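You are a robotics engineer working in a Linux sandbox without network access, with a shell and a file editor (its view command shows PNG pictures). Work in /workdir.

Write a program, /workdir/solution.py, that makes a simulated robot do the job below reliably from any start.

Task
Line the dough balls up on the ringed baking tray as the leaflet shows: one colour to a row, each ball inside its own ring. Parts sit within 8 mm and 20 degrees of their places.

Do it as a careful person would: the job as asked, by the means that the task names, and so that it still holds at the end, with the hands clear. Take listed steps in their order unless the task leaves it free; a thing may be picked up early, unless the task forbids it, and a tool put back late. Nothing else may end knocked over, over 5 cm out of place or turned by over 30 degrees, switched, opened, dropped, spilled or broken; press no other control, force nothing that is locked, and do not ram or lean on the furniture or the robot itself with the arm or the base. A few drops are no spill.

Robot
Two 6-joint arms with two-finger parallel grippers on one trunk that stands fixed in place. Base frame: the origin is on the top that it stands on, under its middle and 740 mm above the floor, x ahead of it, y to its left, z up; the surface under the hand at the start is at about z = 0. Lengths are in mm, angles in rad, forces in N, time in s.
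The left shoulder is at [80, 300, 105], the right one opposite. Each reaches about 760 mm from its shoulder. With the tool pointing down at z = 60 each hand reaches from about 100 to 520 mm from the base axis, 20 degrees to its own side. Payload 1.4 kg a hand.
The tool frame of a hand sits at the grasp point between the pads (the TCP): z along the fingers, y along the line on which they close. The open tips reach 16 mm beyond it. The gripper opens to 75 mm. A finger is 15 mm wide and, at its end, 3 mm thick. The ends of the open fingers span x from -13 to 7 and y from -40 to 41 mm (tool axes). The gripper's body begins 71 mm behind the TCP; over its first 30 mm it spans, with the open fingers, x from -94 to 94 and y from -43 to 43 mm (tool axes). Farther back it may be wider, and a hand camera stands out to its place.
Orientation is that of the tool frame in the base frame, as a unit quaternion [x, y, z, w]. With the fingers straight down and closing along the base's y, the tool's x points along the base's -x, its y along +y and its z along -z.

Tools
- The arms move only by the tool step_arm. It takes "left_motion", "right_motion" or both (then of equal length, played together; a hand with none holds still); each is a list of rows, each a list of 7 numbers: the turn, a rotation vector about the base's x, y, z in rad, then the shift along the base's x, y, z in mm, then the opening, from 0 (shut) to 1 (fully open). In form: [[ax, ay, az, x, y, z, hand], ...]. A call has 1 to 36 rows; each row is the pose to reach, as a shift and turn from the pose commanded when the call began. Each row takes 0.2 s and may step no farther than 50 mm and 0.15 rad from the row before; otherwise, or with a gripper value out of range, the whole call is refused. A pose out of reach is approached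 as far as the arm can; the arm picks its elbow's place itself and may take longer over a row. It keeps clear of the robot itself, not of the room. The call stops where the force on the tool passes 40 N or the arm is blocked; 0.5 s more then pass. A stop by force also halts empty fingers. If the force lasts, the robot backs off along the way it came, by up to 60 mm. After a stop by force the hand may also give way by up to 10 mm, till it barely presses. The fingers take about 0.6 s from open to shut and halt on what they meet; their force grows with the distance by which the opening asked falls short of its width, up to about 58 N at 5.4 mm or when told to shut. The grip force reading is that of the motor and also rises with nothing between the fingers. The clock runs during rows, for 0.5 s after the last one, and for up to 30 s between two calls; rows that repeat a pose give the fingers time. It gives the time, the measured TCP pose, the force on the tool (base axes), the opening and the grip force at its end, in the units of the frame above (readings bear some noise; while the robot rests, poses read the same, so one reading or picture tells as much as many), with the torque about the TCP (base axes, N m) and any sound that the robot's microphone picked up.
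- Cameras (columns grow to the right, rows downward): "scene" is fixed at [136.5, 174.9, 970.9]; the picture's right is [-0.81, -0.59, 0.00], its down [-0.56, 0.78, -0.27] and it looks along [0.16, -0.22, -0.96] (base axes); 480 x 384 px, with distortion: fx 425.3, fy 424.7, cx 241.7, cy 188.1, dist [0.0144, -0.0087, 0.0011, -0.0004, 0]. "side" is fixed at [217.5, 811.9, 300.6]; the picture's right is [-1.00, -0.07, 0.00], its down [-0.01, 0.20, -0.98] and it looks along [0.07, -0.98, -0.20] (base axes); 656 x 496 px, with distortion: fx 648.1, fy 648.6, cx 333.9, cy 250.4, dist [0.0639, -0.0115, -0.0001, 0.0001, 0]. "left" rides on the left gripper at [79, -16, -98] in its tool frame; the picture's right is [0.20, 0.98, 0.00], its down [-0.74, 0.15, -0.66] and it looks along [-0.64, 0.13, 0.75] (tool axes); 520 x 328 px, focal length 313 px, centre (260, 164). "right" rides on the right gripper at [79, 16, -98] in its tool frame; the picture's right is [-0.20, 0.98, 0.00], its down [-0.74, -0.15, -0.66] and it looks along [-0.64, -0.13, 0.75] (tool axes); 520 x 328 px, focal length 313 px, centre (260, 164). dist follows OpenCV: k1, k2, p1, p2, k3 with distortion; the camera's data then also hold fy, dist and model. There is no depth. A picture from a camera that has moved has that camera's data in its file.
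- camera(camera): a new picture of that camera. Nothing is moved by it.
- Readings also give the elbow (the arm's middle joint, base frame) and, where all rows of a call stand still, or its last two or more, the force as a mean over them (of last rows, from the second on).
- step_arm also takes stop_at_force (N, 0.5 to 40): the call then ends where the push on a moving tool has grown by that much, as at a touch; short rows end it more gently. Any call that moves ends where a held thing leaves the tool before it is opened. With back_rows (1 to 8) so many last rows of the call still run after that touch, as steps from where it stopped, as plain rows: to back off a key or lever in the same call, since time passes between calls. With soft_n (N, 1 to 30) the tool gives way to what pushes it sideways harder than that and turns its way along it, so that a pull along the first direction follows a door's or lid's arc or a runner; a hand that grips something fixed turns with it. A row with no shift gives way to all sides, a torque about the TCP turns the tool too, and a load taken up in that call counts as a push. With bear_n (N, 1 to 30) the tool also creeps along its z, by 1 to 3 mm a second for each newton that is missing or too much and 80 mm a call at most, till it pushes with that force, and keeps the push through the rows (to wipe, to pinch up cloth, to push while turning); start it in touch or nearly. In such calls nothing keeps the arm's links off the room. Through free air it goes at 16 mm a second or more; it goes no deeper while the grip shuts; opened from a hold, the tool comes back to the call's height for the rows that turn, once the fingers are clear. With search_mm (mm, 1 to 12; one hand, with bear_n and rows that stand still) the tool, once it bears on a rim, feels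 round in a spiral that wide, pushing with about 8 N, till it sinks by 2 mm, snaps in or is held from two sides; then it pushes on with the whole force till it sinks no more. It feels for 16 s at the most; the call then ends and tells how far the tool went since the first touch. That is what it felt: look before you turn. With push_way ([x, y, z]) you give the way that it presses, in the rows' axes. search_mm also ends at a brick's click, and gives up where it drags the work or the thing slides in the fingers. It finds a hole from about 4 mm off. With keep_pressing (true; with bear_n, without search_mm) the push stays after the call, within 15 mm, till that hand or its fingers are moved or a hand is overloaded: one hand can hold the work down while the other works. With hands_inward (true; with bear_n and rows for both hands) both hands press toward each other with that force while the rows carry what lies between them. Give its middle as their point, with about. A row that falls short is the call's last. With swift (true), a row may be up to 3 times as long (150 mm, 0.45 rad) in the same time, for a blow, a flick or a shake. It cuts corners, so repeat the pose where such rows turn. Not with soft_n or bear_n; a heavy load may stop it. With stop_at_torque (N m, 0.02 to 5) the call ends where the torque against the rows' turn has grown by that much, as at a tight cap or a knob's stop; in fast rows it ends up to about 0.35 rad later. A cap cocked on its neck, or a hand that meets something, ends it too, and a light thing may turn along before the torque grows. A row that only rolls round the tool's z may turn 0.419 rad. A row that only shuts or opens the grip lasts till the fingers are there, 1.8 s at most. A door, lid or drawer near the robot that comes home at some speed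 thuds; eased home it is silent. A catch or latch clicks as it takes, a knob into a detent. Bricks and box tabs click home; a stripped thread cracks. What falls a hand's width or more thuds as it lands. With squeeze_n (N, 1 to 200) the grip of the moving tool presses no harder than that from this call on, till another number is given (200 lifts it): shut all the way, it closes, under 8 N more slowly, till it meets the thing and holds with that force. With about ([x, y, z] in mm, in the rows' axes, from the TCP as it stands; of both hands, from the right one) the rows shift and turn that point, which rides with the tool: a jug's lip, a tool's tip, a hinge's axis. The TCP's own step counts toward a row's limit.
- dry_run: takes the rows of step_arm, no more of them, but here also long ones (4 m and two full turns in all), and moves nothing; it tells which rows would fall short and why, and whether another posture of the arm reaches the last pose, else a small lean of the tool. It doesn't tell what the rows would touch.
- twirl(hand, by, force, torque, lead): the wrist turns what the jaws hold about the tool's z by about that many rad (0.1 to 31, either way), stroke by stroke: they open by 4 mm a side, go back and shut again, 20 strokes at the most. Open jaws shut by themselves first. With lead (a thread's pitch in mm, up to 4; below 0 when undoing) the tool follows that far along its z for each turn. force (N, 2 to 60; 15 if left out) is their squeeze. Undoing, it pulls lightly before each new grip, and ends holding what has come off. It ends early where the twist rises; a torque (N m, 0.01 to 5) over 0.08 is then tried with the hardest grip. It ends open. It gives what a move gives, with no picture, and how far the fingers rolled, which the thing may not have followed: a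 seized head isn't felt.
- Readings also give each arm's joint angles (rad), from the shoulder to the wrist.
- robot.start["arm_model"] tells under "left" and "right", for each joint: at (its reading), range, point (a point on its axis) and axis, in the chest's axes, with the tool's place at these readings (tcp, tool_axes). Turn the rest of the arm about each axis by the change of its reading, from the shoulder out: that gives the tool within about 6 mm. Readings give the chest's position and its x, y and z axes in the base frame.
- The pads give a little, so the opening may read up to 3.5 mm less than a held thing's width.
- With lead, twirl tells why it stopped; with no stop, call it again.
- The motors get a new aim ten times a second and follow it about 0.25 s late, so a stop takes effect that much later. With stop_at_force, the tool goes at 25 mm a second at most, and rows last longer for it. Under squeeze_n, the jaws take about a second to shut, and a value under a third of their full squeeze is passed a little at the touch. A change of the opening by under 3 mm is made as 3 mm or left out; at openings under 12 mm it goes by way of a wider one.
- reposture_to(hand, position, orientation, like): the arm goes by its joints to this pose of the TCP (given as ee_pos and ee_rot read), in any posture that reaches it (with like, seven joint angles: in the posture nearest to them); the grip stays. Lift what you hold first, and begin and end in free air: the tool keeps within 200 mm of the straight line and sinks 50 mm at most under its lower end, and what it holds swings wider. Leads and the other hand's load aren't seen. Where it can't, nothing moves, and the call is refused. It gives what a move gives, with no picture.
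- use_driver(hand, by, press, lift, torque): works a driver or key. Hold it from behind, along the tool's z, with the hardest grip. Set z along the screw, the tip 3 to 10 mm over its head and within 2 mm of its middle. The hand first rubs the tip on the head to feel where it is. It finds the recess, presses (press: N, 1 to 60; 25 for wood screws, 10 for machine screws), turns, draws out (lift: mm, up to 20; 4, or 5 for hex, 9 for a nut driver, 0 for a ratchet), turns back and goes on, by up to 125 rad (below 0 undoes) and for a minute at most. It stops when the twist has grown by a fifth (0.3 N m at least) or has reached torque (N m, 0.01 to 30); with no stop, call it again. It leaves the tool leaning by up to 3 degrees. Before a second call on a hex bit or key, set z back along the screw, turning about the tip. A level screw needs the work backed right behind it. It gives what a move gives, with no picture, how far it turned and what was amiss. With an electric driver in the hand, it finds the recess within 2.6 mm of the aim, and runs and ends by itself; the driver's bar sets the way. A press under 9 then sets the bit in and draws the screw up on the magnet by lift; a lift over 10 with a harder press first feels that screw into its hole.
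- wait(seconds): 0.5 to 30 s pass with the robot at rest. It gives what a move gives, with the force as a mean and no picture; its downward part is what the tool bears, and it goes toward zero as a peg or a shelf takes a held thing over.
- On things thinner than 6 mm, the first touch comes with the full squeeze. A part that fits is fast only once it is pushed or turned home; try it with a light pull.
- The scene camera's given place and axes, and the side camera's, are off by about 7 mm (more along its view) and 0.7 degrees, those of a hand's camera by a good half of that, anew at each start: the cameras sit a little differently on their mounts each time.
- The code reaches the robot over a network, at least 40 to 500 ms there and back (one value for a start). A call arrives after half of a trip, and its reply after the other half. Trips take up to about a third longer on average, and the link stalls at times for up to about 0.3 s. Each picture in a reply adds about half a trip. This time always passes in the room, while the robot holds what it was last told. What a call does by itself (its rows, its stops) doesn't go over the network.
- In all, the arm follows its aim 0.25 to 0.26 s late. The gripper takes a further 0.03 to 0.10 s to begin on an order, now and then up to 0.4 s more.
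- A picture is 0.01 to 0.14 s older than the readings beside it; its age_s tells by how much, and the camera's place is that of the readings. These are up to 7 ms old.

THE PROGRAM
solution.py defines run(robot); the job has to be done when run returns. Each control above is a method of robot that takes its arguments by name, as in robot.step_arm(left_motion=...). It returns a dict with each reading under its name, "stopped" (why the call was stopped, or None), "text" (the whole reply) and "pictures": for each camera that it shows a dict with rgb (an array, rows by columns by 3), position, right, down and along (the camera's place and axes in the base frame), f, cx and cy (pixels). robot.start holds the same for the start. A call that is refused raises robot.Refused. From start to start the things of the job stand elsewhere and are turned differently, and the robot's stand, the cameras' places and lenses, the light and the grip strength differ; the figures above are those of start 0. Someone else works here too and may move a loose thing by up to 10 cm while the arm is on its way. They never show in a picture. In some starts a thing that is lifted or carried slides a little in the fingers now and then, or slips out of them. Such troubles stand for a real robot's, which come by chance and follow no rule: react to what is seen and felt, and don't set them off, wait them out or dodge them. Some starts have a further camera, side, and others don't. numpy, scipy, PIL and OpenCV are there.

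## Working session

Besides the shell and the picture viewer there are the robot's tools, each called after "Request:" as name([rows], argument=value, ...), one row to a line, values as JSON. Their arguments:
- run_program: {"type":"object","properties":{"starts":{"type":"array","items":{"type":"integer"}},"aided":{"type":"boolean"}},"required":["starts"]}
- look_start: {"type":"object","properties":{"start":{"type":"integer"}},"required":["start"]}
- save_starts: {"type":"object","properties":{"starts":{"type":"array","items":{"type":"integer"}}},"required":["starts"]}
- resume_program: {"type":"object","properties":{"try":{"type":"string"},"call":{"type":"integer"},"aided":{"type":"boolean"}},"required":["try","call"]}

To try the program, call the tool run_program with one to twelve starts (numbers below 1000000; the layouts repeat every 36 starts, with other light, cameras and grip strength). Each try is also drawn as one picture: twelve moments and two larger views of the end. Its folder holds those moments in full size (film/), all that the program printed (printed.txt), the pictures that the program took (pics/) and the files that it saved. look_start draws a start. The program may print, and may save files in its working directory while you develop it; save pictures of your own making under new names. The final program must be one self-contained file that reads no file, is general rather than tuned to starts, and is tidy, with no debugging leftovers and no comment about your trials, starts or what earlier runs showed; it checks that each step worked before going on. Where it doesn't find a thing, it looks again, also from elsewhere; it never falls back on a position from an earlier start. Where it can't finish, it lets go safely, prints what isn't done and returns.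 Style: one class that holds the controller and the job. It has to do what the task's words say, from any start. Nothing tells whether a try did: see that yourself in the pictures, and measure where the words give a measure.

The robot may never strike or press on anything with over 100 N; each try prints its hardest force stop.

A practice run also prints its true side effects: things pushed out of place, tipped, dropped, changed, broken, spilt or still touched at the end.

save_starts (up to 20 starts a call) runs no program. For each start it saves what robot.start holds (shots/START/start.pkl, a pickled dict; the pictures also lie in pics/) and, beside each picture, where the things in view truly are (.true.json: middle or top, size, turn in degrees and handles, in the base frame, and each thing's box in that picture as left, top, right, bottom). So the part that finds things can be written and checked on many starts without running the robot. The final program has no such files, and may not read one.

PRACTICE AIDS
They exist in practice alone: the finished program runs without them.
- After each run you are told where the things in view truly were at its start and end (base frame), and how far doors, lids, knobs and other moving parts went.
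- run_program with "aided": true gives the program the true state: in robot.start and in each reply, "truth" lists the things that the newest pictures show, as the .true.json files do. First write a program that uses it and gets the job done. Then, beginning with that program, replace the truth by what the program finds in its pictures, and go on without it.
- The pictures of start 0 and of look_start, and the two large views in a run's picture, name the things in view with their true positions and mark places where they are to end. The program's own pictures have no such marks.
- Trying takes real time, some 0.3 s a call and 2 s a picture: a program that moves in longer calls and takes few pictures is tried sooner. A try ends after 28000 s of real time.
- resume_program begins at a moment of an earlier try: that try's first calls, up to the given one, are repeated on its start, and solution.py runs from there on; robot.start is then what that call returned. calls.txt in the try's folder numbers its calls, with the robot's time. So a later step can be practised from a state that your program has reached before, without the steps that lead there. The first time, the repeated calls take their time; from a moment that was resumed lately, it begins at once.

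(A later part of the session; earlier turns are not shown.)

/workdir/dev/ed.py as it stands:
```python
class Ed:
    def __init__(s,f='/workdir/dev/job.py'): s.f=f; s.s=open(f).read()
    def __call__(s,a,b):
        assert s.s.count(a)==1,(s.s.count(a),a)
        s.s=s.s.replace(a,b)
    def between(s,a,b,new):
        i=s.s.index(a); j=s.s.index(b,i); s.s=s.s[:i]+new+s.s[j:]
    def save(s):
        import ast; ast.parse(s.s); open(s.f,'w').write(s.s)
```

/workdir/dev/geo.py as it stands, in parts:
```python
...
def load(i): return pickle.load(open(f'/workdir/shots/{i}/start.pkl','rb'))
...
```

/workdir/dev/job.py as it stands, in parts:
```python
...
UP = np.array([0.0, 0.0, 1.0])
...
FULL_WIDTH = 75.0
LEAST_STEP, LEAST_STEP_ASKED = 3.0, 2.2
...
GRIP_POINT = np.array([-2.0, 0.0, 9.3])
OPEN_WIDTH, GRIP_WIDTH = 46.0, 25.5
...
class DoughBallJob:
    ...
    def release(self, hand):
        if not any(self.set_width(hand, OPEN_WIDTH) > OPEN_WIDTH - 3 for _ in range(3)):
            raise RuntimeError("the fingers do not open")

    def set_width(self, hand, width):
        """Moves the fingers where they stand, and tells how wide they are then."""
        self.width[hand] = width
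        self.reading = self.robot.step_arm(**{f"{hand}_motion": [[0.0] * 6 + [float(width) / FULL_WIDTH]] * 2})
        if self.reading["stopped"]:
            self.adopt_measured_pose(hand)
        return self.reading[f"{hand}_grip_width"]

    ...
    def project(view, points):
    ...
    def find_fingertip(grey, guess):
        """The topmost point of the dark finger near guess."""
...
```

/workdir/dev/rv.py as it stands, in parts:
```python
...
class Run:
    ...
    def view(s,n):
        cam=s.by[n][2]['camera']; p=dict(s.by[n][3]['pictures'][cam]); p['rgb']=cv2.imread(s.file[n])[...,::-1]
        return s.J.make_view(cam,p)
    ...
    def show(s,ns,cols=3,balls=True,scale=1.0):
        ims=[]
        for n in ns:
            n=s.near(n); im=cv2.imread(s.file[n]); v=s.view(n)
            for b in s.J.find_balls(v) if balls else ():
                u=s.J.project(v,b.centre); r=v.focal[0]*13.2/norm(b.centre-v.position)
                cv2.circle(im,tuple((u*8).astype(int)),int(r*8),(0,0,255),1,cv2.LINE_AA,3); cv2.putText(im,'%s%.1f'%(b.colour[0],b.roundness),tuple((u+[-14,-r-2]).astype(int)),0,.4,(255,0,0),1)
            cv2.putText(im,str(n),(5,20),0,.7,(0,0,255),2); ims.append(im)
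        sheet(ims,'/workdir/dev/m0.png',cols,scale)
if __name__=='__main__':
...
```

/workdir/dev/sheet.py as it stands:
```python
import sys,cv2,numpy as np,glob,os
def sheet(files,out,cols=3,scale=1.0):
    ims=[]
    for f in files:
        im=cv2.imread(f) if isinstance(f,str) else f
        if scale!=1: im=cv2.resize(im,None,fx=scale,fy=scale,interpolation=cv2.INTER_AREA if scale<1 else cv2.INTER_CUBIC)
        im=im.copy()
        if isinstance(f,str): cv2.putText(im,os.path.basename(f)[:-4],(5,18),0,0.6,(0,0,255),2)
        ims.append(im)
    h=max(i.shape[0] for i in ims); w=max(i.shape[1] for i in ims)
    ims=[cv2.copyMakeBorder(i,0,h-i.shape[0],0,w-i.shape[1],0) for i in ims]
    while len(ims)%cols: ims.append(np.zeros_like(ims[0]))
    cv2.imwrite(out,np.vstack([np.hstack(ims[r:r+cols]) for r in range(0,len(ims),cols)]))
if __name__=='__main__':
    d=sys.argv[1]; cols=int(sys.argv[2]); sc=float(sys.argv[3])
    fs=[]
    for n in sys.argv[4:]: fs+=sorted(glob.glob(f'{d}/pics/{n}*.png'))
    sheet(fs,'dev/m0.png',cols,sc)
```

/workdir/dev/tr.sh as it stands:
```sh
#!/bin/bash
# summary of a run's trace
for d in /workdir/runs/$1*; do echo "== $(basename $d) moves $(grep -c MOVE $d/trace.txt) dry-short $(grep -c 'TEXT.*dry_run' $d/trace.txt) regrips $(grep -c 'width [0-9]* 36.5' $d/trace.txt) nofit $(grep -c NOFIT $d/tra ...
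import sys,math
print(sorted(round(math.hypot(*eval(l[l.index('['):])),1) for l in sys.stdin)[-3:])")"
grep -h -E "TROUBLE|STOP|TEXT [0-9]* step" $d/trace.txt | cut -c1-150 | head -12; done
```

```bash
cd /workdir; cat > dev/gap.py <<'E'
import sys; sys.path.insert(0,'/workdir/dev')
from rv import *
import os,re
for d in sorted(glob.glob('/workdir/runs/'+sys.argv[1]+'*')):
    R=Run(os.path.basename(d)); A=[]
    for blk in open(d+'/trace.txt').read().split(' MOVE ')[1:]:
        h=blk.split()[0]; m=re.search(r'width (\d+) (46.0|29.5)',blk)
        if not m: continue
        pre=blk[:m.start()]; held=re.findall(r'held (\[.*?\]) -> (\[.*?\])',pre); ring=re.findall(r'ring (\[.*?\]) ypr',pre)
        if not held: continue
        n=int(m[1]); v=R.view(n); c=v.tcp+v.turn.apply(eval(held[-1][1]))
        T=R.by[n][3]['truth']; T=T['things'] if isinstance(T,dict) else T
        b=min((t for t in T if 'ball' in t['name']),key=lambda t:norm(np.array(t['centre'])-c))
        k=R.by[n+1][3]; sink=k[h+'_ee_pos'][2]-R.by[n-1][3][h+'_ee_pos'][2]
        A.append([h=='left',c[2]-12.5-eval(ring[-1])[2] if ring else np.nan,b['centre'][2]-15.6,eval(held[-1][1])[2],eval(held[0][0])[2],sink])
    A=np.array(A)
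    for h in (1,0):
        a=A[A[:,0]==h]
        if len(a): print(d[-11:],'left' if h else 'right',len(a),'true-est %.1f sd %.1f'%(np.nanmean(a[:,2]-a[:,1]),np.nanstd(a[:,2]-a[:,1])),'depth %.1f (grip %.1f) sink %.1f'%(a[:,3].mean(),a[:,4].mean(),a[:,5].mean()),'true',np.sort(a[:,2]).round().astype(int).tolist())
E
python3 dev/gap.py 026
```

```text
026_start11 left 15 true-est 0.9 sd 0.9 depth 7.8 (grip 9.2) sink -0.4 true [0, 1, 2, 3, 3, 3, 3, 4, 4, 4, 4, 4, 4, 5, 5]
/026_start3 left 15 true-est 0.6 sd 0.9 depth 8.1 (grip 9.1) sink -0.6 true [1, 1, 2, 2, 2, 2, 2, 3, 3, 3, 4, 4, 4, 4, 5]
/026_start3 right 4 true-est nan sd nan depth 6.7 (grip 8.5) sink -0.8 true [0, 2, 4, 4]/workdir/dev/gap.py:19: RuntimeWarning: Mean of empty slice
  if len(a): print(d[-11:],'left' if h else 'right',len(a),'true-est %.1f sd %.1f'%(np.nanmean(a[:,2]-a[:,1]),np.nanstd(a[:,2]-a[:,1])),'depth %.1f (grip %.1f) sink %.1f'%(a[:,3].mean(),a[:,4].mean(),a[:,5].mean()),'true',np.sort(a[:,2]).round().astype(int).tolist())
numpy/lib/_nanfunctions_impl.py:2015: RuntimeWarning: Degrees of freedom <= 0 for slice.
  var = nanvar(a, axis=axis, dtype=dtype, out=out, ddof=ddof,
```

```bash
cd /workdir; cat > dev/q.py <<'E'
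from ed import Ed
rep=Ed()
rep('''    def release(self, hand):
''','''    def release(self, hand):
        """Fingers that open wide at once can set a ball rolling, so they only loosen at first."""
        if self.width[hand] < GRIP_WIDTH + 2:
            self.set_width(hand, GRIP_WIDTH + 4)
''')
rep('''            miss = rest + max(1.2, GRIP_POINT[2] + 0.5 - depth) * UP - centre
            if norm(miss[:2]) < 2.0 + 0.3 * count and -1.5 - 0.4 * count < miss[2] < 1.5 + 0.2 * count:
''','''            # The ball is let go just above the floor, but with the fingertips clear of it.
            miss = rest + max(0.0 if ring is None else 0.7, GRIP_POINT[2] - 1.5 - depth) * UP - centre
            if norm(miss[:2]) < 2.0 + 0.3 * count and -1.4 - 0.2 * count < miss[2] < 1.5 + 0.3 * count:
''')
rep.save()
E
python3 dev/q.py; cat dev/job.py dev/tail.py > solution.py; python3 -c "import solution"
```

```text
(no output)
```

Request:
run_program(starts=[23,27,28,29], aided=true)

```text
start 23: the program ran to its end; ended at 819 s after 560 calls; force stops 0; side effects: none; picture: runs/028_start23/film.png
truly, at the start (base frame, mm): ringed baking tray middle [294.0, 279.0, 14.0], turned -101.0 degrees; chilled dough ball middle [203.0, -128.0, 16.0], turned -7.0 degrees; chilled dough ball middle [319.0, -63.0, 16.0], turned 90.0 degrees; chilled dough ball middle [265.0, -189.0, 16.0], turned 137.0 degrees; chilled dough ball middle [323.0, -185.0, 16.0], turned -131.0 degrees; chilled dough ball middle [259.0, -126.0, 16.0], turned -85.0 degrees; chilled dough ball middle [389.0, -243.0, 16.0], turned 3.0 degrees; chilled dough ball middle [322.0, -123.0, 16.0], turned -154.0 degrees; chilled dough ball middle [328.0, -245.0, 16.0], turned -104.0 degrees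; chilled dough ball middle [254.0, -65.0, 16.0], turned -167.0 degrees; chilled dough ball middle [209.0, -253.0, 16.0], turned -104.0 degrees; chilled dough ball middle [208.0, -194.0, 16.0], turned -83.0 degrees; chilled dough ball middle [270.0, -252.0, 16.0], turned -63.0 degrees; chilled dough ball middle [379.0, -119.0, 16.0], turned -13.0 degrees; chilled dough ball middle [199.0, -68.0, 16.0], turned -179.0 degrees; chilled dough ball middle [375.0, -56.0, 16.0], turned -39.0 degrees
truly, at the end (base frame, mm): ringed baking tray middle [294.0, 279.0, 14.0], turned -101.0 degrees; chilled dough ball middle [345.0, 216.0, 16.0], turned 139.0 degrees; chilled dough ball middle [362.0, 319.0, 16.0], turned -137.0 degrees; chilled dough ball middle [372.0, 368.0, 16.0], turned -167.0 degrees; chilled dough ball middle [334.0, 164.0, 16.0], turned -51.0 degrees; chilled dough ball middle [357.0, 267.0, 16.0], turned 82.0 degrees; chilled dough ball middle [314.0, 380.0, 16.0], turned 56.0 degrees; chilled dough ball middle [285.0, 227.0, 16.0], turned -155.0 degrees; chilled dough ball middle [294.0, 278.0, 16.0], turned 116.0 degrees; chilled dough ball middle [304.0, 330.0, 16.0], turned -98.0 degrees; chilled dough ball middle [274.0, 175.0, 16.0], turned 16.0 degrees; chilled dough ball middle [216.0, 189.0, 16.0], turned -19.0 degrees; chilled dough ball middle [235.0, 289.0, 16.0], turned 42.0 degrees; chilled dough ball middle [255.0, 392.0, 16.0], turned 132.0 degrees; chilled dough ball middle [245.0, 342.0, 16.0], turned -96.0 degrees; chilled dough ball middle [227.0, 239.0, 16.0], turned -101.0 degrees
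Done: each ball lies in a ring of its colour's row.

start 27: the program ran to its end; ended at 915 s after 503 calls; force stops 0; side effects: none; picture: runs/028_start27/film.png
truly, at the start (base frame, mm): ringed baking tray middle [335.0, 200.0, 14.0], turned -100.0 degrees; chilled dough ball middle [255.0, -142.0, 16.0], turned -4.0 degrees; chilled dough ball middle [367.0, -71.0, 16.0], turned 93.0 degrees; chilled dough ball middle [319.0, -199.0, 16.0], turned 140.0 degrees; chilled dough ball middle [377.0, -192.0, 16.0], turned -128.0 degrees; chilled dough ball middle [310.0, -137.0, 16.0], turned -82.0 degrees; chilled dough ball middle [447.0, -247.0, 16.0], turned 6.0 degrees; chilled dough ball middle [373.0, -130.0, 16.0], turned -151.0 degrees; chilled dough ball middle [386.0, -252.0, 16.0], turned -101.0 degrees; chilled dough ball middle [302.0, -76.0, 16.0], turned -164.0 degrees; chilled dough ball middle [267.0, -266.0, 16.0], turned -102.0 degrees; chilled dough ball middle [263.0, -207.0, 16.0], turned -80.0 degrees; chilled dough ball middle [328.0, -262.0, 16.0], turned -60.0 degrees; chilled dough ball middle [430.0, -123.0, 16.0], turned -10.0 degrees; chilled dough ball middle [247.0, -82.0, 16.0], turned -176.0 degrees; chilled dough ball middle [422.0, -61.0, 16.0], turned -36.0 degrees
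truly, at the end (base frame, mm): ringed baking tray middle [335.0, 200.0, 14.0], turned -100.0 degrees; chilled dough ball middle [255.0, -142.0, 16.0], turned -4.0 degrees; chilled dough ball middle [366.0, -71.0, 16.0], turned 93.0 degrees; chilled dough ball middle [319.0, -200.0, 16.0], turned 140.0 degrees; chilled dough ball middle [375.0, -193.0, 16.0], turned -128.0 degrees; chilled dough ball middle [310.0, -139.0, 16.0], turned -82.0 degrees; chilled dough ball middle [446.0, -247.0, 16.0], turned 6.0 degrees; chilled dough ball middle [372.0, -131.0, 16.0], turned -151.0 degrees; chilled dough ball middle [386.0, -253.0, 16.0], turned -101.0 degrees; chilled dough ball middle [302.0, -76.0, 16.0], turned -164.0 degrees; chilled dough ball middle [266.0, -267.0, 16.0], turned -102.0 degrees; chilled dough ball middle [262.0, -208.0, 16.0], turned -80.0 degrees; chilled dough ball middle [327.0, -262.0, 16.0], turned -60.0 degrees; chilled dough ball middle [430.0, -124.0, 16.0], turned -10.0 degrees; chilled dough ball middle [247.0, -82.0, 16.0], turned -176.0 degrees; chilled dough ball middle [422.0, -61.0, 16.0], turned -36.0 degrees
Looking again: the fingers do not close on the ball.
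Looking again: the fingers do not close on the ball.
Looking again: the fingers do not close on the ball.
Looking again: the fingers do not close on the ball.
Looking again: the fingers do not close on the ball.
Looking again: the fingers do not close on the ball.
Looking again: the fingers do not close on the ball.
Looking again: the fingers do not close on the ball.
Looking again: the fingers do not close on the ball.
Looking again: the fingers do not close on the ball.
Looking again: the fingers do not close on the ball.
Looking again: the fingers do not close on the ball.
Looking again: the fingers do not close on the ball.
Looking again: the fingers do not close on the ball.
Looking again: the fingers do not close on the ball.
Not done: the yellow row lacks 5 of its 5 balls.
Not done: the green row lacks 5 of its 5 balls.
Not done: the brown row lacks 5 of its 5 balls.

start 28: the program ran to its end; ended at 492 s after 364 calls; force stops 0; side effects: none; picture: runs/028_start28/film.png
truly, at the start (base frame, mm): ringed baking tray middle [256.0, 527.0, 14.0], turned -152.0 degrees; chilled dough ball middle [225.0, 160.0, 16.0], turned 0.0 degrees; chilled dough ball middle [331.0, 239.0, 16.0], turned 97.0 degrees; chilled dough ball middle [293.0, 107.0, 16.0], turned 144.0 degrees; chilled dough ball middle [350.0, 119.0, 16.0], turned -124.0 degrees; chilled dough ball middle [279.0, 169.0, 16.0], turned -78.0 degrees; chilled dough ball middle [424.0, 70.0, 16.0], turned 10.0 degrees; chilled dough ball middle [341.0, 180.0, 16.0], turned -147.0 degrees; chilled dough ball middle [363.0, 59.0, 16.0], turned -97.0 degrees; chilled dough ball middle [267.0, 229.0, 16.0], turned -159.0 degrees; chilled dough ball middle [245.0, 37.0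, 16.0], turned -97.0 degrees; chilled dough ball middle [237.0, 95.0, 16.0], turned -75.0 degrees; chilled dough ball middle [306.0, 46.0, 16.0], turned -56.0 degrees; chilled dough ball middle [398.0, 191.0, 16.0], turned -5.0 degrees; chilled dough ball middle [212.0, 219.0, 16.0], turned -172.0 degrees; chilled dough ball middle [385.0, 253.0, 16.0], turned -32.0 degrees
truly, at the end (base frame, mm): ringed baking tray middle [256.0, 527.0, 14.0], turned -152.0 degrees; chilled dough ball middle [136.0, 534.0, 16.0], turned 98.0 degrees; chilled dough ball middle [319.0, 631.0, 16.0], turned 146.0 degrees; chilled dough ball middle [228.0, 584.0, 16.0], turned -114.0 degrees; chilled dough ball middle [272.0, 606.0, 16.0], turned -34.0 degrees; chilled dough ball middle [180.0, 559.0, 16.0], turned 23.0 degrees; chilled dough ball middle [347.0, 579.0, 16.0], turned 89.0 degrees; chilled dough ball middle [162.0, 481.0, 16.0], turned -58.0 degrees; chilled dough ball middle [302.0, 553.0, 16.0], turned -10.0 degrees; chilled dough ball middle [256.0, 530.0, 16.0], turned -89.0 degrees; chilled dough ball middle [209.0, 504.0, 16.0], turned 16.0 degrees; chilled dough ball middle [237.0, 452.0, 16.0], turned 17.0 degrees; chilled dough ball middle [375.0, 523.0, 16.0], turned 28.0 degrees; chilled dough ball middle [283.0, 475.0, 16.0], turned 53.0 degrees; chilled dough ball middle [191.0, 426.0, 16.0], turned -97.0 degrees; chilled dough ball middle [329.0, 497.0, 16.0], turned 14.0 degrees
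Done: each ball lies in a ring of its colour's row.

start 29: the program ran to its end; ended at 495 s after 377 calls; force stops 0; side effects: none; picture: runs/028_start29/film.png
truly, at the start (base frame, mm): ringed baking tray middle [273.0, 388.0, 14.0], turned -87.0 degrees; chilled dough ball middle [248.0, 50.0, 16.0], turned -9.0 degrees; chilled dough ball middle [366.0, 110.0, 16.0], turned 87.0 degrees; chilled dough ball middle [307.0, -13.0, 16.0], turned 134.0 degrees; chilled dough ball middle [365.0, -12.0, 16.0], turned -134.0 degrees; chilled dough ball middle [304.0, 50.0, 16.0], turned -88.0 degrees; chilled dough ball middle [429.0, -73.0, 16.0], turned 0.0 degrees; chilled dough ball middle [367.0, 50.0, 16.0], turned -157.0 degrees; chilled dough ball middle [368.0, -73.0, 16.0], turned -107.0 degrees; chilled dough ball middle [302.0, 111.0, 16.0], turned -169.0 degrees; chilled dough ball middle [248.0, -75.0, 16.0], turned -107.0 degrees; chilled dough ball middle [250.0, -16.0, 16.0], turned -85.0 degrees; chilled dough ball middle [309.0, -76.0, 16.0], turned -65.0 degrees; chilled dough ball middle [424.0, 51.0, 16.0], turned -15.0 degrees; chilled dough ball middle [246.0, 110.0, 16.0], turned 178.0 degrees; chilled dough ball middle [423.0, 114.0, 16.0], turned -42.0 degrees
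truly, at the end (base frame, mm): ringed baking tray middle [273.0, 388.0, 14.0], turned -87.0 degrees; chilled dough ball middle [333.0, 390.0, 16.0], turned 58.0 degrees; chilled dough ball middle [335.0, 339.0, 16.0], turned 126.0 degrees; chilled dough ball middle [328.0, 493.0, 16.0], turned -123.0 degrees; chilled dough ball middle [339.0, 288.0, 16.0], turned -76.0 degrees; chilled dough ball middle [328.0, 443.0, 16.0], turned -16.0 degrees; chilled dough ball middle [279.0, 284.0, 16.0], turned 12.0 degrees; chilled dough ball middle [277.0, 335.0, 16.0], turned -111.0 degrees; chilled dough ball middle [266.0, 491.0, 16.0], turned -70.0 degrees; chilled dough ball middle [271.0, 438.0, 16.0], turned -100.0 degrees; chilled dough ball middle [272.0, 388.0, 16.0], turned -60.0 degrees; chilled dough ball middle [211.0, 435.0, 16.0], turned 12.0 degrees; chilled dough ball middle [220.0, 280.0, 16.0], turned -43.0 degrees; chilled dough ball middle [216.0, 330.0, 16.0], turned -4.0 degrees; chilled dough ball middle [208.0, 487.0, 16.0], turned -68.0 degrees; chilled dough ball middle [212.0, 384.0, 16.0], turned 5.0 degrees
Done: each ball lies in a ring of its colour's row.
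```

```bash
cd /workdir; grep "width" runs/028_start27/trace.txt | head -36 | awk '{printf "%s>%s(%s) ", $4,$5,$7} END{print ""}'; grep "width" runs/028_start27/trace.txt | awk '$4<29 {print $4,$5}' | sort | uniq -c | tr '\n' ';'; echo; for s in 23 28 29; do python3 dev/gap.py 028_start$s 2>/dev/null; python3 dev/tilt.py 028_start$s | grep -c -v "post 0"; done; dev/tr.sh 028 | grep ==
```

```text
28.5>29.1(0.0) 36.5>37.0(0.0) 28.2>27.9(0.1) 36.5>37.0(0.0) 28.8>29.1(0.0) 36.5>37.0(0.1) 28.2>27.9(0.1) 36.5>37.0(0.0) 28.8>29.1(0.0) 36.5>37.0(0.0) 28.2>27.9(0.1) 36.5>37.0(0.0) 46.0>46.0(0.0) 28.5>29.1(0.0) 36.5>37.0(0.0) 28.2>27.9(0.1) 36.5>37.0(0.0) 28.8>29.1(0.0) 36.5>37.0(0.1) 28.2>27.9(0.1) 36.5>37.0(0.0) 28.8>29.1(0.0) 36.5>37.0(0.0) 28.2>27.9(0.1) 36.5>37.0(0.1) 46.0>46.0(0.0) 28.5>29.1(0.0) 36.5>37.0(0.0) 28.2>27.9(0.2) 36.5>37.0(0.0) 28.8>29.1(0.2) 36.5>37.0(0.0) 28.2>27.9(0.1) 36.5>37.0(0.1) 28.8>29.1(0.1) 36.5>37.0(0.1) 
     43 28.2 27.9;      2 28.5 27.9;     13 28.5 29.1;     32 28.8 29.1;
028_start23 left 15 true-est 0.3 sd 1.0 depth 7.3 (grip 9.4) sink -0.6 true [0, 0, 0, 0, 0, 1, 1, 1, 1, 1, 1, 2, 2, 2, 3]
028_start23 right 9 true-est nan sd nan depth 7.6 (grip 9.6) sink -0.7 true [0, 0, 0, 0, 0, 0, 0, 0, 0]
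1
028_start28 left 15 true-est 0.6 sd 0.9 depth 8.3 (grip 8.8) sink -0.5 true [0, 0, 0, 0, 0, 0, 0, 1, 1, 1, 1, 1, 2, 2, 2]
1
028_start29 left 15 true-est 1.2 sd 0.8 depth 8.2 (grip 9.4) sink -0.4 true [1, 1, 1, 1, 1, 1, 1, 1, 2, 2, 2, 2, 2, 2, 3]
028_start29 right 1 true-est nan sd nan depth 10.0 (grip 10.6) sink -0.5 true [4]
1
== 028_start23 moves 24 dry-short 0 regrips 3 nofit 0 worstdev [3.4, 3.9, 4.5]
== 028_start27 moves 15 dry-short 0 regrips 90 nofit 0 worstdev []
== 028_start28 moves 15 dry-short 0 regrips 0 nofit 0 worstdev [2.8, 2.9, 3.0]
== 028_start29 moves 16 dry-short 0 regrips 1 nofit 0 worstdev [3.1, 3.4, 3.7]
```

```bash
cd /workdir; cat > dev/q.py <<'E'
import glob,pickle,numpy as np,collections
seen=set()
for d in sorted(glob.glob('runs/02[2-8]_*'),reverse=True):
    s=d.split('_')[1]
    if s in seen or '027_' in d: continue
    seen.add(s)
    st,log=pickle.load(open(d+'/log.pkl','rb'))
    for h in ('left','right'):
        w=st[h+'_grip_width']; ask0=75; first=collections.Counter(); least=[]; op=collections.Counter()
        for n,name,k,r in log:
            if name!='step_arm': continue
            if h+'_motion' in k:
                a=k[h+'_motion'][-1][6]*75; w2=r[h+'_grip_width']
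                if abs(a-28.5)<.01 and ask0>40: first[round(w2*2,0)/2 if 0 else w2]+=1
                if 25<a<27 and ask0>27.5: least.append(w-w2)
                ask0=a
            w=r[h+'_grip_width']
        if len(least)>6 or s=='start27' and first: print(s[5:],h[0],dict(sorted(first.items())),'least %.1f..%.1f'%(min(least+[9]),max(least+[0])))
E
python3 dev/q.py | sed 's/: /:/g;s/, / /g'
```

```text
29 l {27.9:1 28.2:5 28.6:7 28.9:2} least 2.7..3.1
28 l {28.0:2 28.2:4 28.5:4 28.8:2 29.0:3} least 2.7..3.0
27 r {27.9:2 29.1:13} least 9.0..0.0
23 l {28.2:5 28.5:4 28.8:5 29.1:1} least 2.9..3.2
23 r {28.2:2 28.5:2 28.8:3 29.1:2} least 2.9..3.2
3 l {28.0:1 28.1:2 28.3:2 28.4:3 28.6:3 28.7:1 28.9:2 29.0:1} least 2.8..3.0
11 l {28.2:4 28.5:5 28.8:4 29.1:2} least 2.6..2.9
9 r {28.1:3 28.3:5 28.5:2 28.8:2 29.0:3} least 2.7..3.0
25 l {28.1:1 28.2:2 28.4:1 28.6:5 28.7:3 28.9:1 29.1:2} least 2.7..3.1
25 r {28.1:2 28.2:3 28.4:2 28.6:4 28.7:2 28.9:1 29.1:1} least 2.9..3.1
22 l {28.1:4 28.4:3 28.6:4 28.9:4} least 2.7..3.0
21 l {27.9:1 28.1:5 28.3:2 28.6:2 28.8:2 29.0:3} least 2.7..3.0
18 l {28.0:1 28.3:5 28.6:5 28.8:4 29.1:1} least 2.8..3.1
18 r {28.0:1 28.3:2 28.6:2 28.8:1 29.1:1} least 2.8..3.1
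16 l {28.1:2 28.2:1 28.3:3 28.5:2 28.6:3 28.8:1 28.9:3} least 2.7..3.0
13 l {28.0:3 28.2:2 28.4:4 28.6:1 28.8:3 29.0:2} least 2.8..3.0
34 l {28.0:1 28.3:6 28.6:3 28.8:3 29.1:1} least 2.8..3.1
34 r {28.0:2 28.3:4 28.6:6 28.8:5 29.1:1} least 2.8..3.1
30 l {28.2:4 28.5:3 28.8:4 29.1:2} least 2.9..3.2
30 r {28.2:5 28.5:6 28.8:6 29.1:2} least 2.6..2.9
19 l {28.1:3 28.5:5 28.9:2} least 2.6..3.0
19 r {28.1:6 28.5:2 28.9:5} least 2.6..3.0
14 l {28.1:1 28.2:3 28.4:1 28.6:3 28.7:2 28.9:1 29.1:2} least 2.7..3.0
14 r {28.1:1 28.2:4 28.6:5 28.7:5 28.9:1 29.1:3} least 2.7..3.0
0 l {28.1:2 28.3:3 28.4:2 28.6:1 28.8:2 29.0:2} least 2.7..3.1
0 r {28.1:3 28.3:3 28.4:1 28.6:2 28.8:1 29.0:2} least 2.8..3.1
7 l {28.1:3 28.5:6 28.9:6} least 2.7..3.2
10 l {28.1:3 28.2:3 28.4:1 28.6:2 28.7:4 28.9:1 29.1:1} least 2.5..3.0
5 l {28.1:2 28.3:2 28.4:3 28.6:2 28.7:1 28.8:1 28.9:2 29.0:2} least 2.8..3.2
2 l {28.1:5 28.5:4 28.9:6} least 2.6..3.1
1 l {28.0:2 28.3:6 28.7:5 29.0:2} least 2.8..3.2
```

```bash
cd /workdir; cat > dev/q.py <<'E'
from ed import Ed
rep=Ed()
rep.between('''        ball and take it with the gripper's least step''','''    def release(self, hand):''','''        ball and take it with the gripper's least step, which goes farther than the step that is asked for.
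        Longer moves end on a coarse scale, which a least step shifts.
        """
        near = GRIP_WIDTH + LEAST_STEP
        for count in range(6):
            width = self.set_width(hand, near)
            if abs(width - near) < 0.52 + 0.05 * count:
                width = self.set_width(hand, min(width, near) - LEAST_STEP_ASKED)
                if width < GRIP_WIDTH + 1:
                    return
            self.set_width(hand, max(width, near) + LEAST_STEP_ASKED)
            self.set_width(hand, near + 9)
        raise RuntimeError("the fingers do not close on the ball")

''')
rep.save()
E
python3 dev/q.py; sed -i "s/width \[0-9\]\* 36.5/width [0-9]* 37.5/" dev/tr.sh; cat dev/job.py dev/tail.py > solution.py; python3 -c "import solution"
```

```text
(no output)
```

Request:
run_program(starts=[27,31,32,33,35], aided=true)

```text
start 27: the program ran to its end; ended at 902 s after 643 calls; force stops 0; side effects: none; picture: runs/029_start27/film.png
truly, at the start (base frame, mm): ringed baking tray middle [335.0, 200.0, 14.0], turned -100.0 degrees; chilled dough ball middle [255.0, -142.0, 16.0], turned -4.0 degrees; chilled dough ball middle [367.0, -71.0, 16.0], turned 93.0 degrees; chilled dough ball middle [319.0, -199.0, 16.0], turned 140.0 degrees; chilled dough ball middle [377.0, -192.0, 16.0], turned -128.0 degrees; chilled dough ball middle [310.0, -137.0, 16.0], turned -82.0 degrees; chilled dough ball middle [447.0, -247.0, 16.0], turned 6.0 degrees; chilled dough ball middle [373.0, -130.0, 16.0], turned -151.0 degrees; chilled dough ball middle [386.0, -252.0, 16.0], turned -101.0 degrees; chilled dough ball middle [302.0, -76.0, 16.0], turned -164.0 degrees; chilled dough ball middle [267.0, -266.0, 16.0], turned -102.0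 degrees; chilled dough ball middle [263.0, -207.0, 16.0], turned -80.0 degrees; chilled dough ball middle [328.0, -262.0, 16.0], turned -60.0 degrees; chilled dough ball middle [430.0, -123.0, 16.0], turned -10.0 degrees; chilled dough ball middle [247.0, -82.0, 16.0], turned -176.0 degrees; chilled dough ball middle [422.0, -61.0, 16.0], turned -36.0 degrees
truly, at the end (base frame, mm): ringed baking tray middle [336.0, 199.0, 14.0], turned -100.0 degrees; chilled dough ball middle [413.0, 289.0, 16.0], turned 115.0 degrees; chilled dough ball middle [378.0, 87.0, 16.0], turned 163.0 degrees; chilled dough ball middle [386.0, 139.0, 16.0], turned -134.0 degrees; chilled dough ball middle [397.0, 190.0, 16.0], turned -68.0 degrees; chilled dough ball middle [405.0, 240.0, 16.0], turned 23.0 degrees; chilled dough ball middle [336.0, 201.0, 16.0], turned 126.0 degrees; chilled dough ball middle [320.0, 99.0, 16.0], turned -122.0 degrees; chilled dough ball middle [354.0, 303.0, 16.0], turned 26.0 degrees; chilled dough ball middle [344.0, 252.0, 16.0], turned -24.0 degrees; chilled dough ball middle [326.0, 150.0, 16.0], turned 29.0 degrees; chilled dough ball middle [284.0, 260.0, 16.0], turned -54.0 degrees; chilled dough ball middle [266.0, 161.0, 16.0], turned -89.0 degrees; chilled dough ball middle [277.0, 213.0, 16.0], turned 90.0 degrees; chilled dough ball middle [257.0, 105.0, 16.0], turned -142.0 degrees; chilled dough ball middle [295.0, 314.0, 16.0], turned 161.0 degrees
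Done: each ball lies in a ring of its colour's row.

start 31: the program ran to its end; ended at 686 s after 541 calls; force stops 0; side effects: none; picture: runs/029_start31/film.png
truly, at the start (base frame, mm): ringed baking tray middle [315.0, 348.0, 14.0], turned 96.0 degrees; chilled dough ball middle [211.0, -108.0, 16.0], turned 8.0 degrees; chilled dough ball middle [305.0, -14.0, 16.0], turned 105.0 degrees; chilled dough ball middle [286.0, -150.0, 16.0], turned 152.0 degrees; chilled dough ball middle [341.0, -130.0, 16.0], turned -116.0 degrees; chilled dough ball middle [264.0, -91.0, 16.0], turned -70.0 degrees; chilled dough ball middle [421.0, -169.0, 16.0], turned 18.0 degrees; chilled dough ball middle [324.0, -71.0, 16.0], turned -139.0 degrees; chilled dough ball middle [363.0, -187.0, 16.0], turned -89.0 degrees; chilled dough ball middle [243.0, -33.0, 16.0], turned -151.0 degrees; chilled dough ball middle [249.0, -227.0, 16.0], turned -89.0 degrees; chilled dough ball middle [233.0, -170.0, 16.0], turned -67.0 degrees; chilled dough ball middle [308.0, -209.0, 16.0], turned -47.0 degrees; chilled dough ball middle [378.0, -52.0, 16.0], turned 3.0 degrees; chilled dough ball middle [191.0, -50.0, 16.0], turned -164.0 degrees; chilled dough ball middle [357.0, 7.0, 16.0], turned -24.0 degrees
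truly, at the end (base frame, mm): ringed baking tray middle [315.0, 348.0, 14.0], turned 96.0 degrees; chilled dough ball middle [382.0, 301.0, 16.0], turned 154.0 degrees; chilled dough ball middle [369.0, 405.0, 16.0], turned 175.0 degrees; chilled dough ball middle [365.0, 457.0, 16.0], turned -109.0 degrees; chilled dough ball middle [385.0, 250.0, 16.0], turned -21.0 degrees; chilled dough ball middle [376.0, 354.0, 16.0], turned 114.0 degrees; chilled dough ball middle [316.0, 347.0, 16.0], turned 139.0 degrees; chilled dough ball middle [321.0, 297.0, 16.0], turned 4.0 degrees; chilled dough ball middle [304.0, 449.0, 16.0], turned 26.0 degrees; chilled dough ball middle [312.0, 399.0, 16.0], turned -68.0 degrees; chilled dough ball middle [326.0, 245.0, 16.0], turned -30.0 degrees; chilled dough ball middle [246.0, 445.0, 16.0], turned 65.0 degrees; chilled dough ball middle [267.0, 238.0, 16.0], turned -13.0 degrees; chilled dough ball middle [260.0, 290.0, 16.0], turned -40.0 degrees; chilled dough ball middle [251.0, 393.0, 16.0], turned -67.0 degrees; chilled dough ball middle [256.0, 341.0, 16.0], turned 69.0 degrees
Done: each ball lies in a ring of its colour's row.

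start 32: the program ran to its end; ended at 565 s after 439 calls; force stops 0; side effects: none; picture: runs/029_start32/film.png
truly, at the start (base frame, mm): ringed baking tray middle [244.0, 317.0, 14.0], turned -85.0 degrees; chilled dough ball middle [182.0, -25.0, 16.0], turned -18.0 degrees; chilled dough ball middle [308.0, 17.0, 16.0], turned 79.0 degrees; chilled dough ball middle [231.0, -96.0, 16.0], turned 126.0 degrees; chilled dough ball middle [288.0, -103.0, 16.0], turned -142.0 degrees; chilled dough ball middle [237.0, -33.0, 16.0], turned -96.0 degrees; chilled dough ball middle [343.0, -173.0, 16.0], turned -8.0 degrees; chilled dough ball middle [299.0, -42.0, 16.0], turned -165.0 degrees; chilled dough ball middle [283.0, -164.0, 16.0], turned -115.0 degrees; chilled dough ball middle [244.0, 28.0, 16.0], turned -178.0 degrees; chilled dough ball middle [163.0, -149.0, 16.0], turned -116.0 degrees; chilled dough ball middle [174.0, -90.0, 16.0], turned -94.0 degrees; chilled dough ball middle [224.0, -159.0, 16.0], turned -74.0 degrees; chilled dough ball middle [357.0, -50.0, 16.0], turned -24.0 degrees; chilled dough ball middle [189.0, 35.0, 16.0], turned 170.0 degrees; chilled dough ball middle [364.0, 13.0, 16.0], turned -50.0 degrees
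truly, at the end (base frame, mm): ringed baking tray middle [244.0, 317.0, 14.0], turned -85.0 degrees; chilled dough ball middle [304.0, 321.0, 16.0], turned 56.0 degrees; chilled dough ball middle [309.0, 271.0, 16.0], turned 119.0 degrees; chilled dough ball middle [294.0, 428.0, 16.0], turned -175.0 degrees; chilled dough ball middle [314.0, 218.0, 16.0], turned -50.0 degrees; chilled dough ball middle [298.0, 376.0, 16.0], turned -16.0 degrees; chilled dough ball middle [233.0, 422.0, 16.0], turned 166.0 degrees; chilled dough ball middle [250.0, 266.0, 16.0], turned -176.0 degrees; chilled dough ball middle [255.0, 214.0, 16.0], turned -106.0 degrees; chilled dough ball middle [240.0, 372.0, 16.0], turned -100.0 degrees; chilled dough ball middle [243.0, 319.0, 16.0], turned 17.0 degrees; chilled dough ball middle [194.0, 210.0, 16.0], turned -60.0 degrees; chilled dough ball middle [184.0, 313.0, 16.0], turned 49.0 degrees; chilled dough ball middle [189.0, 262.0, 16.0], turned -34.0 degrees; chilled dough ball middle [174.0, 417.0, 16.0], turned -54.0 degrees; chilled dough ball middle [179.0, 364.0, 16.0], turned 141.0 degrees
Done: each ball lies in a ring of its colour's row.

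start 33: the program ran to its end; ended at 976 s after 637 calls; force stops 0; side effects: none; picture: runs/029_start33/film.png
truly, at the start (base frame, mm): ringed baking tray middle [327.0, 425.0, 14.0], turned 131.0 degrees; chilled dough ball middle [151.0, 36.0, 16.0], turned -2.0 degrees; chilled dough ball middle [260.0, 111.0, 16.0], turned 95.0 degrees; chilled dough ball middle [217.0, -19.0, 16.0], turned 141.0 degrees; chilled dough ball middle [274.0, -10.0, 16.0], turned -126.0 degrees; chilled dough ball middle [206.0, 43.0, 16.0], turned -81.0 degrees; chilled dough ball middle [345.0, -63.0, 16.0], turned 8.0 degrees; chilled dough ball middle [268.0, 51.0, 16.0], turned -149.0 degrees; chilled dough ball middle [285.0, -70.0, 16.0], turned -99.0 degrees; chilled dough ball middle [196.0, 104.0, 16.0], turned -162.0 degrees; chilled dough ball middle [166.0, -88.0, 16.0], turned -100.0 degrees; chilled dough ball middle [161.0, -29.0, 16.0], turned -78.0 degrees; chilled dough ball middle [227.0, -81.0, 16.0], turned -58.0 degrees; chilled dough ball middle [325.0, 60.0, 16.0], turned -8.0 degrees; chilled dough ball middle [141.0, 96.0, 16.0], turned -174.0 degrees; chilled dough ball middle [315.0, 122.0, 16.0], turned -34.0 degrees
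truly, at the end (base frame, mm): ringed baking tray middle [327.0, 425.0, 14.0], turned 131.0 degrees; chilled dough ball middle [338.0, 502.0, 16.0], turned 101.0 degrees; chilled dough ball middle [302.0, 543.0, 16.0], turned 121.0 degrees; chilled dough ball middle [441.0, 385.0, 16.0], turned -131.0 degrees; chilled dough ball middle [407.0, 425.0, 16.0], turned -34.0 degrees; chilled dough ball middle [372.0, 462.0, 16.0], turned 3.0 degrees; chilled dough ball middle [394.0, 347.0, 16.0], turned 119.0 degrees; chilled dough ball middle [327.0, 425.0, 16.0], turned -77.0 degrees; chilled dough ball middle [259.0, 502.0, 16.0], turned 3.0 degrees; chilled dough ball middle [359.0, 387.0, 16.0], turned -94.0 degrees; chilled dough ball middle [291.0, 463.0, 16.0], turned -41.0 degrees; chilled dough ball middle [245.0, 423.0, 16.0], turned 24.0 degrees; chilled dough ball middle [227.0, -81.0, 16.0], turned -58.0 degrees; chilled dough ball middle [332.0, 64.0, 16.0], turned -9.0 degrees; chilled dough ball middle [281.0, 383.0, 16.0], turned -71.0 degrees; chilled dough ball middle [321.0, 124.0, 16.0], turned -32.0 degrees
Looking again: the yellow ball has left the fingers.
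Looking again: the yellow ball has left the fingers.
Looking again: the yellow ball has left the fingers.
Looking again: the yellow ball has left the fingers.
Looking again: the yellow ball has left the fingers.
Looking again: the yellow ball has left the fingers.
Looking again: the green ball has left the fingers.
Looking again: the green ball has left the fingers.
Looking again: the green ball has left the fingers.
Looking again: the green ball has left the fingers.
Looking again: the brown ball has left the fingers.
Looking again: the brown ball has left the fingers.
Looking again: the brown ball has left the fingers.
Looking again: the brown ball has left the fingers.
Looking again: the brown ball has left the fingers.
Not done: the brown row lacks 3 of its 5 balls.

start 35: the program ran to its end; ended at 831 s after 566 calls; force stops 0; side effects: none; picture: runs/029_start35/film.png
truly, at the start (base frame, mm): ringed baking tray middle [313.0, 185.0, 14.0], turned 16.0 degrees; chilled dough ball middle [235.0, -123.0, 16.0], turned -17.0 degrees; chilled dough ball middle [360.0, -80.0, 16.0], turned 79.0 degrees; chilled dough ball middle [284.0, -194.0, 16.0], turned 126.0 degrees; chilled dough ball middle [342.0, -200.0, 16.0], turned -142.0 degrees; chilled dough ball middle [290.0, -131.0, 16.0], turned -96.0 degrees; chilled dough ball middle [397.0, -269.0, 16.0], turned -8.0 degrees; chilled dough ball middle [352.0, -139.0, 16.0], turned -165.0 degrees; chilled dough ball middle [337.0, -261.0, 16.0], turned -115.0 degrees; chilled dough ball middle [296.0, -70.0, 16.0], turned -177.0 degrees; chilled dough ball middle [217.0, -247.0, 16.0], turned -115.0 degrees; chilled dough ball middle [227.0, -188.0, 16.0], turned -93.0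 degrees; chilled dough ball middle [278.0, -256.0, 16.0], turned -73.0 degrees; chilled dough ball middle [410.0, -146.0, 16.0], turned -23.0 degrees; chilled dough ball middle [242.0, -63.0, 16.0], turned 170.0 degrees; chilled dough ball middle [417.0, -83.0, 16.0], turned -50.0 degrees
truly, at the end (base frame, mm): ringed baking tray middle [313.0, 185.0, 14.0], turned 16.0 degrees; chilled dough ball middle [348.0, 257.0, 16.0], turned 132.0 degrees; chilled dough ball middle [399.0, 274.0, 16.0], turned 32.0 degrees; chilled dough ball middle [248.0, 228.0, 16.0], turned 101.0 degrees; chilled dough ball middle [297.0, 243.0, 16.0], turned -165.0 degrees; chilled dough ball middle [198.0, 215.0, 16.0], turned -102.0 degrees; chilled dough ball middle [314.0, 186.0, 16.0], turned -19.0 degrees; chilled dough ball middle [214.0, 157.0, 16.0], turned -29.0 degrees; chilled dough ball middle [362.0, 200.0, 16.0], turned 55.0 degrees; chilled dough ball middle [263.0, 171.0, 16.0], turned -78.0 degrees; chilled dough ball middle [413.0, 215.0, 16.0], turned 100.0 degrees; chilled dough ball middle [228.0, 99.0, 16.0], turned -116.0 degrees; chilled dough ball middle [331.0, 126.0, 16.0], turned -2.0 degrees; chilled dough ball middle [380.0, 142.0, 16.0], turned 41.0 degrees; chilled dough ball middle [279.0, 114.0, 16.0], turned -167.0 degrees; chilled dough ball middle [431.0, 156.0, 16.0], turned 30.0 degrees
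Done: each ball lies in a ring of its colour's row.
```

```bash
cd /workdir; dev/tr.sh 029 | grep ==; for s in 27 31 32 35; do python3 dev/tilt.py 029_start$s | grep -v "post 0" | tail -n +2; done; grep -B9 -m2 TROUBLE runs/029_start33/trace.txt | cut -c1-150;  grep "MOVE\|width [0-9]* 2[56]\|END" runs/029_start33/trace.txt | awk '/MOVE/{h=$3} /width/{w=$5"/"$7} /END/{printf "%s:%s:%s ",substr(h,1,1),w,substr($3,1,1)}'
```

```text
== 029_start27 moves 26 dry-short 0 regrips 12 nofit 0 worstdev [3.8, 3.8, 4.4]
== 029_start31 moves 22 dry-short 0 regrips 5 nofit 0 worstdev [3.5, 5.2, 6.3]
== 029_start32 moves 18 dry-short 0 regrips 5 nofit 0 worstdev [2.7, 3.1, 5.9]
== 029_start33 moves 27 dry-short 0 regrips 0 nofit 0 worstdev [2.7, 3.2, 3.6]
== 029_start35 moves 24 dry-short 0 regrips 0 nofit 0 worstdev [3.1, 3.1, 3.5]
  69.7   END True dev [0.1, -1.6]
  69.7 MOVE left yellow [213.0, 33.3] r 307.5 [0.0, 0.0] -> [412.2, 425.7] r 374.0 [0.0, 0.0] ring 3 cost 0.0
  74.1    local [-4.4, 29.6, 2.0] prior [-4.5, 29.9, 0.9]
  74.1    miss 43 [-0.9, 3.1, -35.1] at [208.5, 62.1, 69.9] aim-read [0.0, 1.1, 0.1]
  75.9    ball raw-prior [0.7, -0.7, -0.5] 1.00 tool [-4.4, 0.9, 31.1]
  75.9    miss 45 [1.9, -1.5, -21.8] at [206.1, 66.0, 56.2] aim-read [1.5, 0.3, -1.3]
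  77.8    ball raw-prior [0.8, -0.8, 0.3] 1.00 tool [-4.0, 0.2, 9.9]
  79.1   width 47 28.5 28.2 N 0.0 z 34.4 F [0.0, 0.9, 0.2] fix [-2.5, 28.1, 9.7]
  80.1   width 47 26.0 25.1 N 0.0 z 33.5 F [0.6, 0.0, -0.2] fix [-2.5, 28.1, 9.7]
  85.7 TROUBLE 52 the yellow ball has left the fingers
--
 123.7   END True dev [-0.2, -2.5]
 123.7 MOVE left yellow [225.3, -29.2] r 368.4 [0.0, 15.0] -> [412.2, 425.7] r 373.9 [0.0, 50.0] ring 3 cost 0.3
 128.6    local [-1.8, 31.1, 6.7] prior [-3.7, 27.7, 6.7]
 128.6    miss 83 [2.9, 6.8, -35.4] at [219.2, -2.0, 70.5] aim-read [2.4, 0.4, -0.5]
 130.4    ball raw-prior [1.3, -0.5, 0.5] 1.00 tool [-3.6, 0.6, 29.2]
 130.4    miss 85 [0.8, -1.3, -19.9] at [222.8, 5.3, 55.2] aim-read [1.8, -0.1, -0.6]
 132.3    ball raw-prior [0.1, -0.7, -0.5] 0.98 tool [-2.6, -0.3, 11.3]
 133.6   width 87 28.5 28.2 N 0.2 z 36.3 F [-2.1, 2.3, 1.2] fix [-0.3, 29.9, 10.1]
 134.6   width 87 26.0 25.1 N 0.0 z 35.6 F [1.2, -1.5, 0.2] fix [-0.3, 29.9, 10.1]
 140.0 TROUBLE 92 the yellow ball has left the fingers
l:26.2/1.1:T l:25.1/0.0:F l:25.1/0.3:T l:25.1/0.0:F l:25.1/0.0:F l:25.3/0.9:T l:25.3/0.2:T l:25.3/0.0:F l:25.3/0.5:F l:25.3/0.1:F l:25.3/0.1:T l:25.3/0.0:F l:25.3/0.1:T l:25.5/0.4:T l:25.5/0.1:F l:25.5/0.4:T l:25.7/0.7:T l:25.7/0.1:F l:25.7/0.1:F l:25.7/0.8:T l:25.7/0.4:T l:25.7/0.2:F l:25.7/0.0:F l:26.0/0.1:T l:26.0/0.3:F l:26.0/0.0:F l:26.0/0.0:F 
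```

```bash
cd /workdir; head -7 runs/029_start33/trace.txt | cut -c1-110; cat > dev/q.py <<'E'
from rv import *
R=Run('029_start33')
ims=[]
for n in (1,43,45,47,52,87):
    n=R.near(n if n>1 else 2); im=cv2.imread(R.file[n]); v=R.view(n)
    w=75 if n<10 else (25.1 if n==52 else 46)
    for p in R.J.project(v,v.tcp+v.turn.apply([[6.3,s*(w/2+1.6),16.] for s in(-1,1)])): cv2.circle(im,tuple(p.round().astype(int)),2,(0,0,255),-1)
    cv2.putText(im,str(n),(5,20),0,.7,(0,0,255),2); ims.append(im)
sheet(ims,'dev/m0.png',3,1.0)
E
python3 dev/q.py
```

```text
   6.4 MOUNT left [15.0, 1.9, -13.3]
   6.4 MOUNT right [-3.6, -3.2, 5.0]
   6.4 SURVEY 15 empty [0, 1, 2, 3, 4, 5, 6, 7, 8, 9, 10, 11, 12, 13, 14] ('tray', [332.0, 424.0], -48, 'off',
  16.1 REGISTER left supply 8 r 349.5 at [218.1, 36.9] [-5.1, 30.2, 0.0]
  19.8 REGISTER left ringed 10 r 298.7 at [277.0, 401.5] [-11.7, -5.5, 10.3]
  31.1 REGISTER right supply 14 r 362.5 at [214.4, -50.1] [-1.7, -4.2, 0.0]
  31.1 REGISTER right ringed 14 r 773.7 none
```

View /workdir/dev/m0.png

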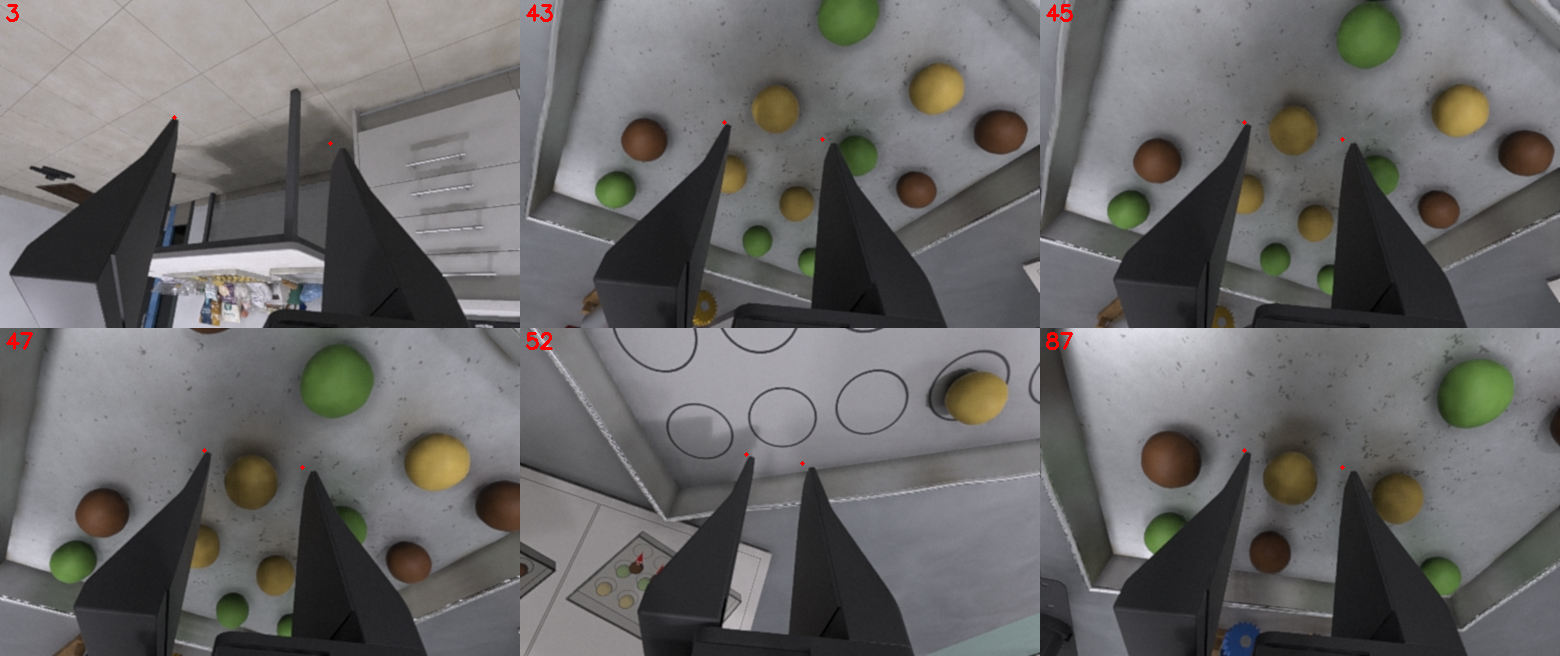

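```bash
cd /workdir; cat > dev/q.py <<'E'
from rv import *
R=Run('029_start33'); J=R.J; hand='left'
J.mount[hand].error=np.zeros(3)
g0=np.mean(R.start["pictures"][hand]["rgb"], 2); grey=g0; ims=[]
print([(l[0],l[2]['camera']) for l in R.cams[:5]])
for n in [l[0] for l in R.cams[:4] if l[2]['camera']==hand]:
    view=R.view(n); grey=np.maximum(grey,view.rgb.mean(2))
    tips = view.tcp + view.turn.apply([[6.3, side * (FULL_WIDTH / 2 + 1.6), 16.0] for side in (-1, 1)]); pr=J.project(view,tips)
    seen = np.array([J.find_fingertip(grey, pixel) for pixel in pr])
    fit = least_squares(lambda shift: (J.project(view, tips - shift) - seen).ravel(), np.zeros(3)); print(n,view.turn.inv().apply(fit.x),norm(fit.fun))
    for g in (g0,view.rgb.mean(2),grey):
        x,y=(pr[1]-36).astype(int); im=cv2.resize(cv2.cvtColor(np.clip(g*1.5,0,255).astype(np.uint8),8)[y:y+90,x:x+72],None,fx=4,fy=4)
        cv2.circle(im,tuple(((seen[1]-[x,y]+.5)*4).astype(int)),3,(0,0,255),-1); ims.append(im)
sheet(ims,'dev/m0.png',len(ims),1.0)
E
python3 dev/q.py
```

```text
[(3, 'left'), (4, 'right'), (5, 'scene'), (8, 'left'), (10, 'left')]
3 [ 15.03   1.88 -13.33] 1.1321849145058818
8 [ 25.23   4.71 -27.6 ] 0.7036693569275561
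```

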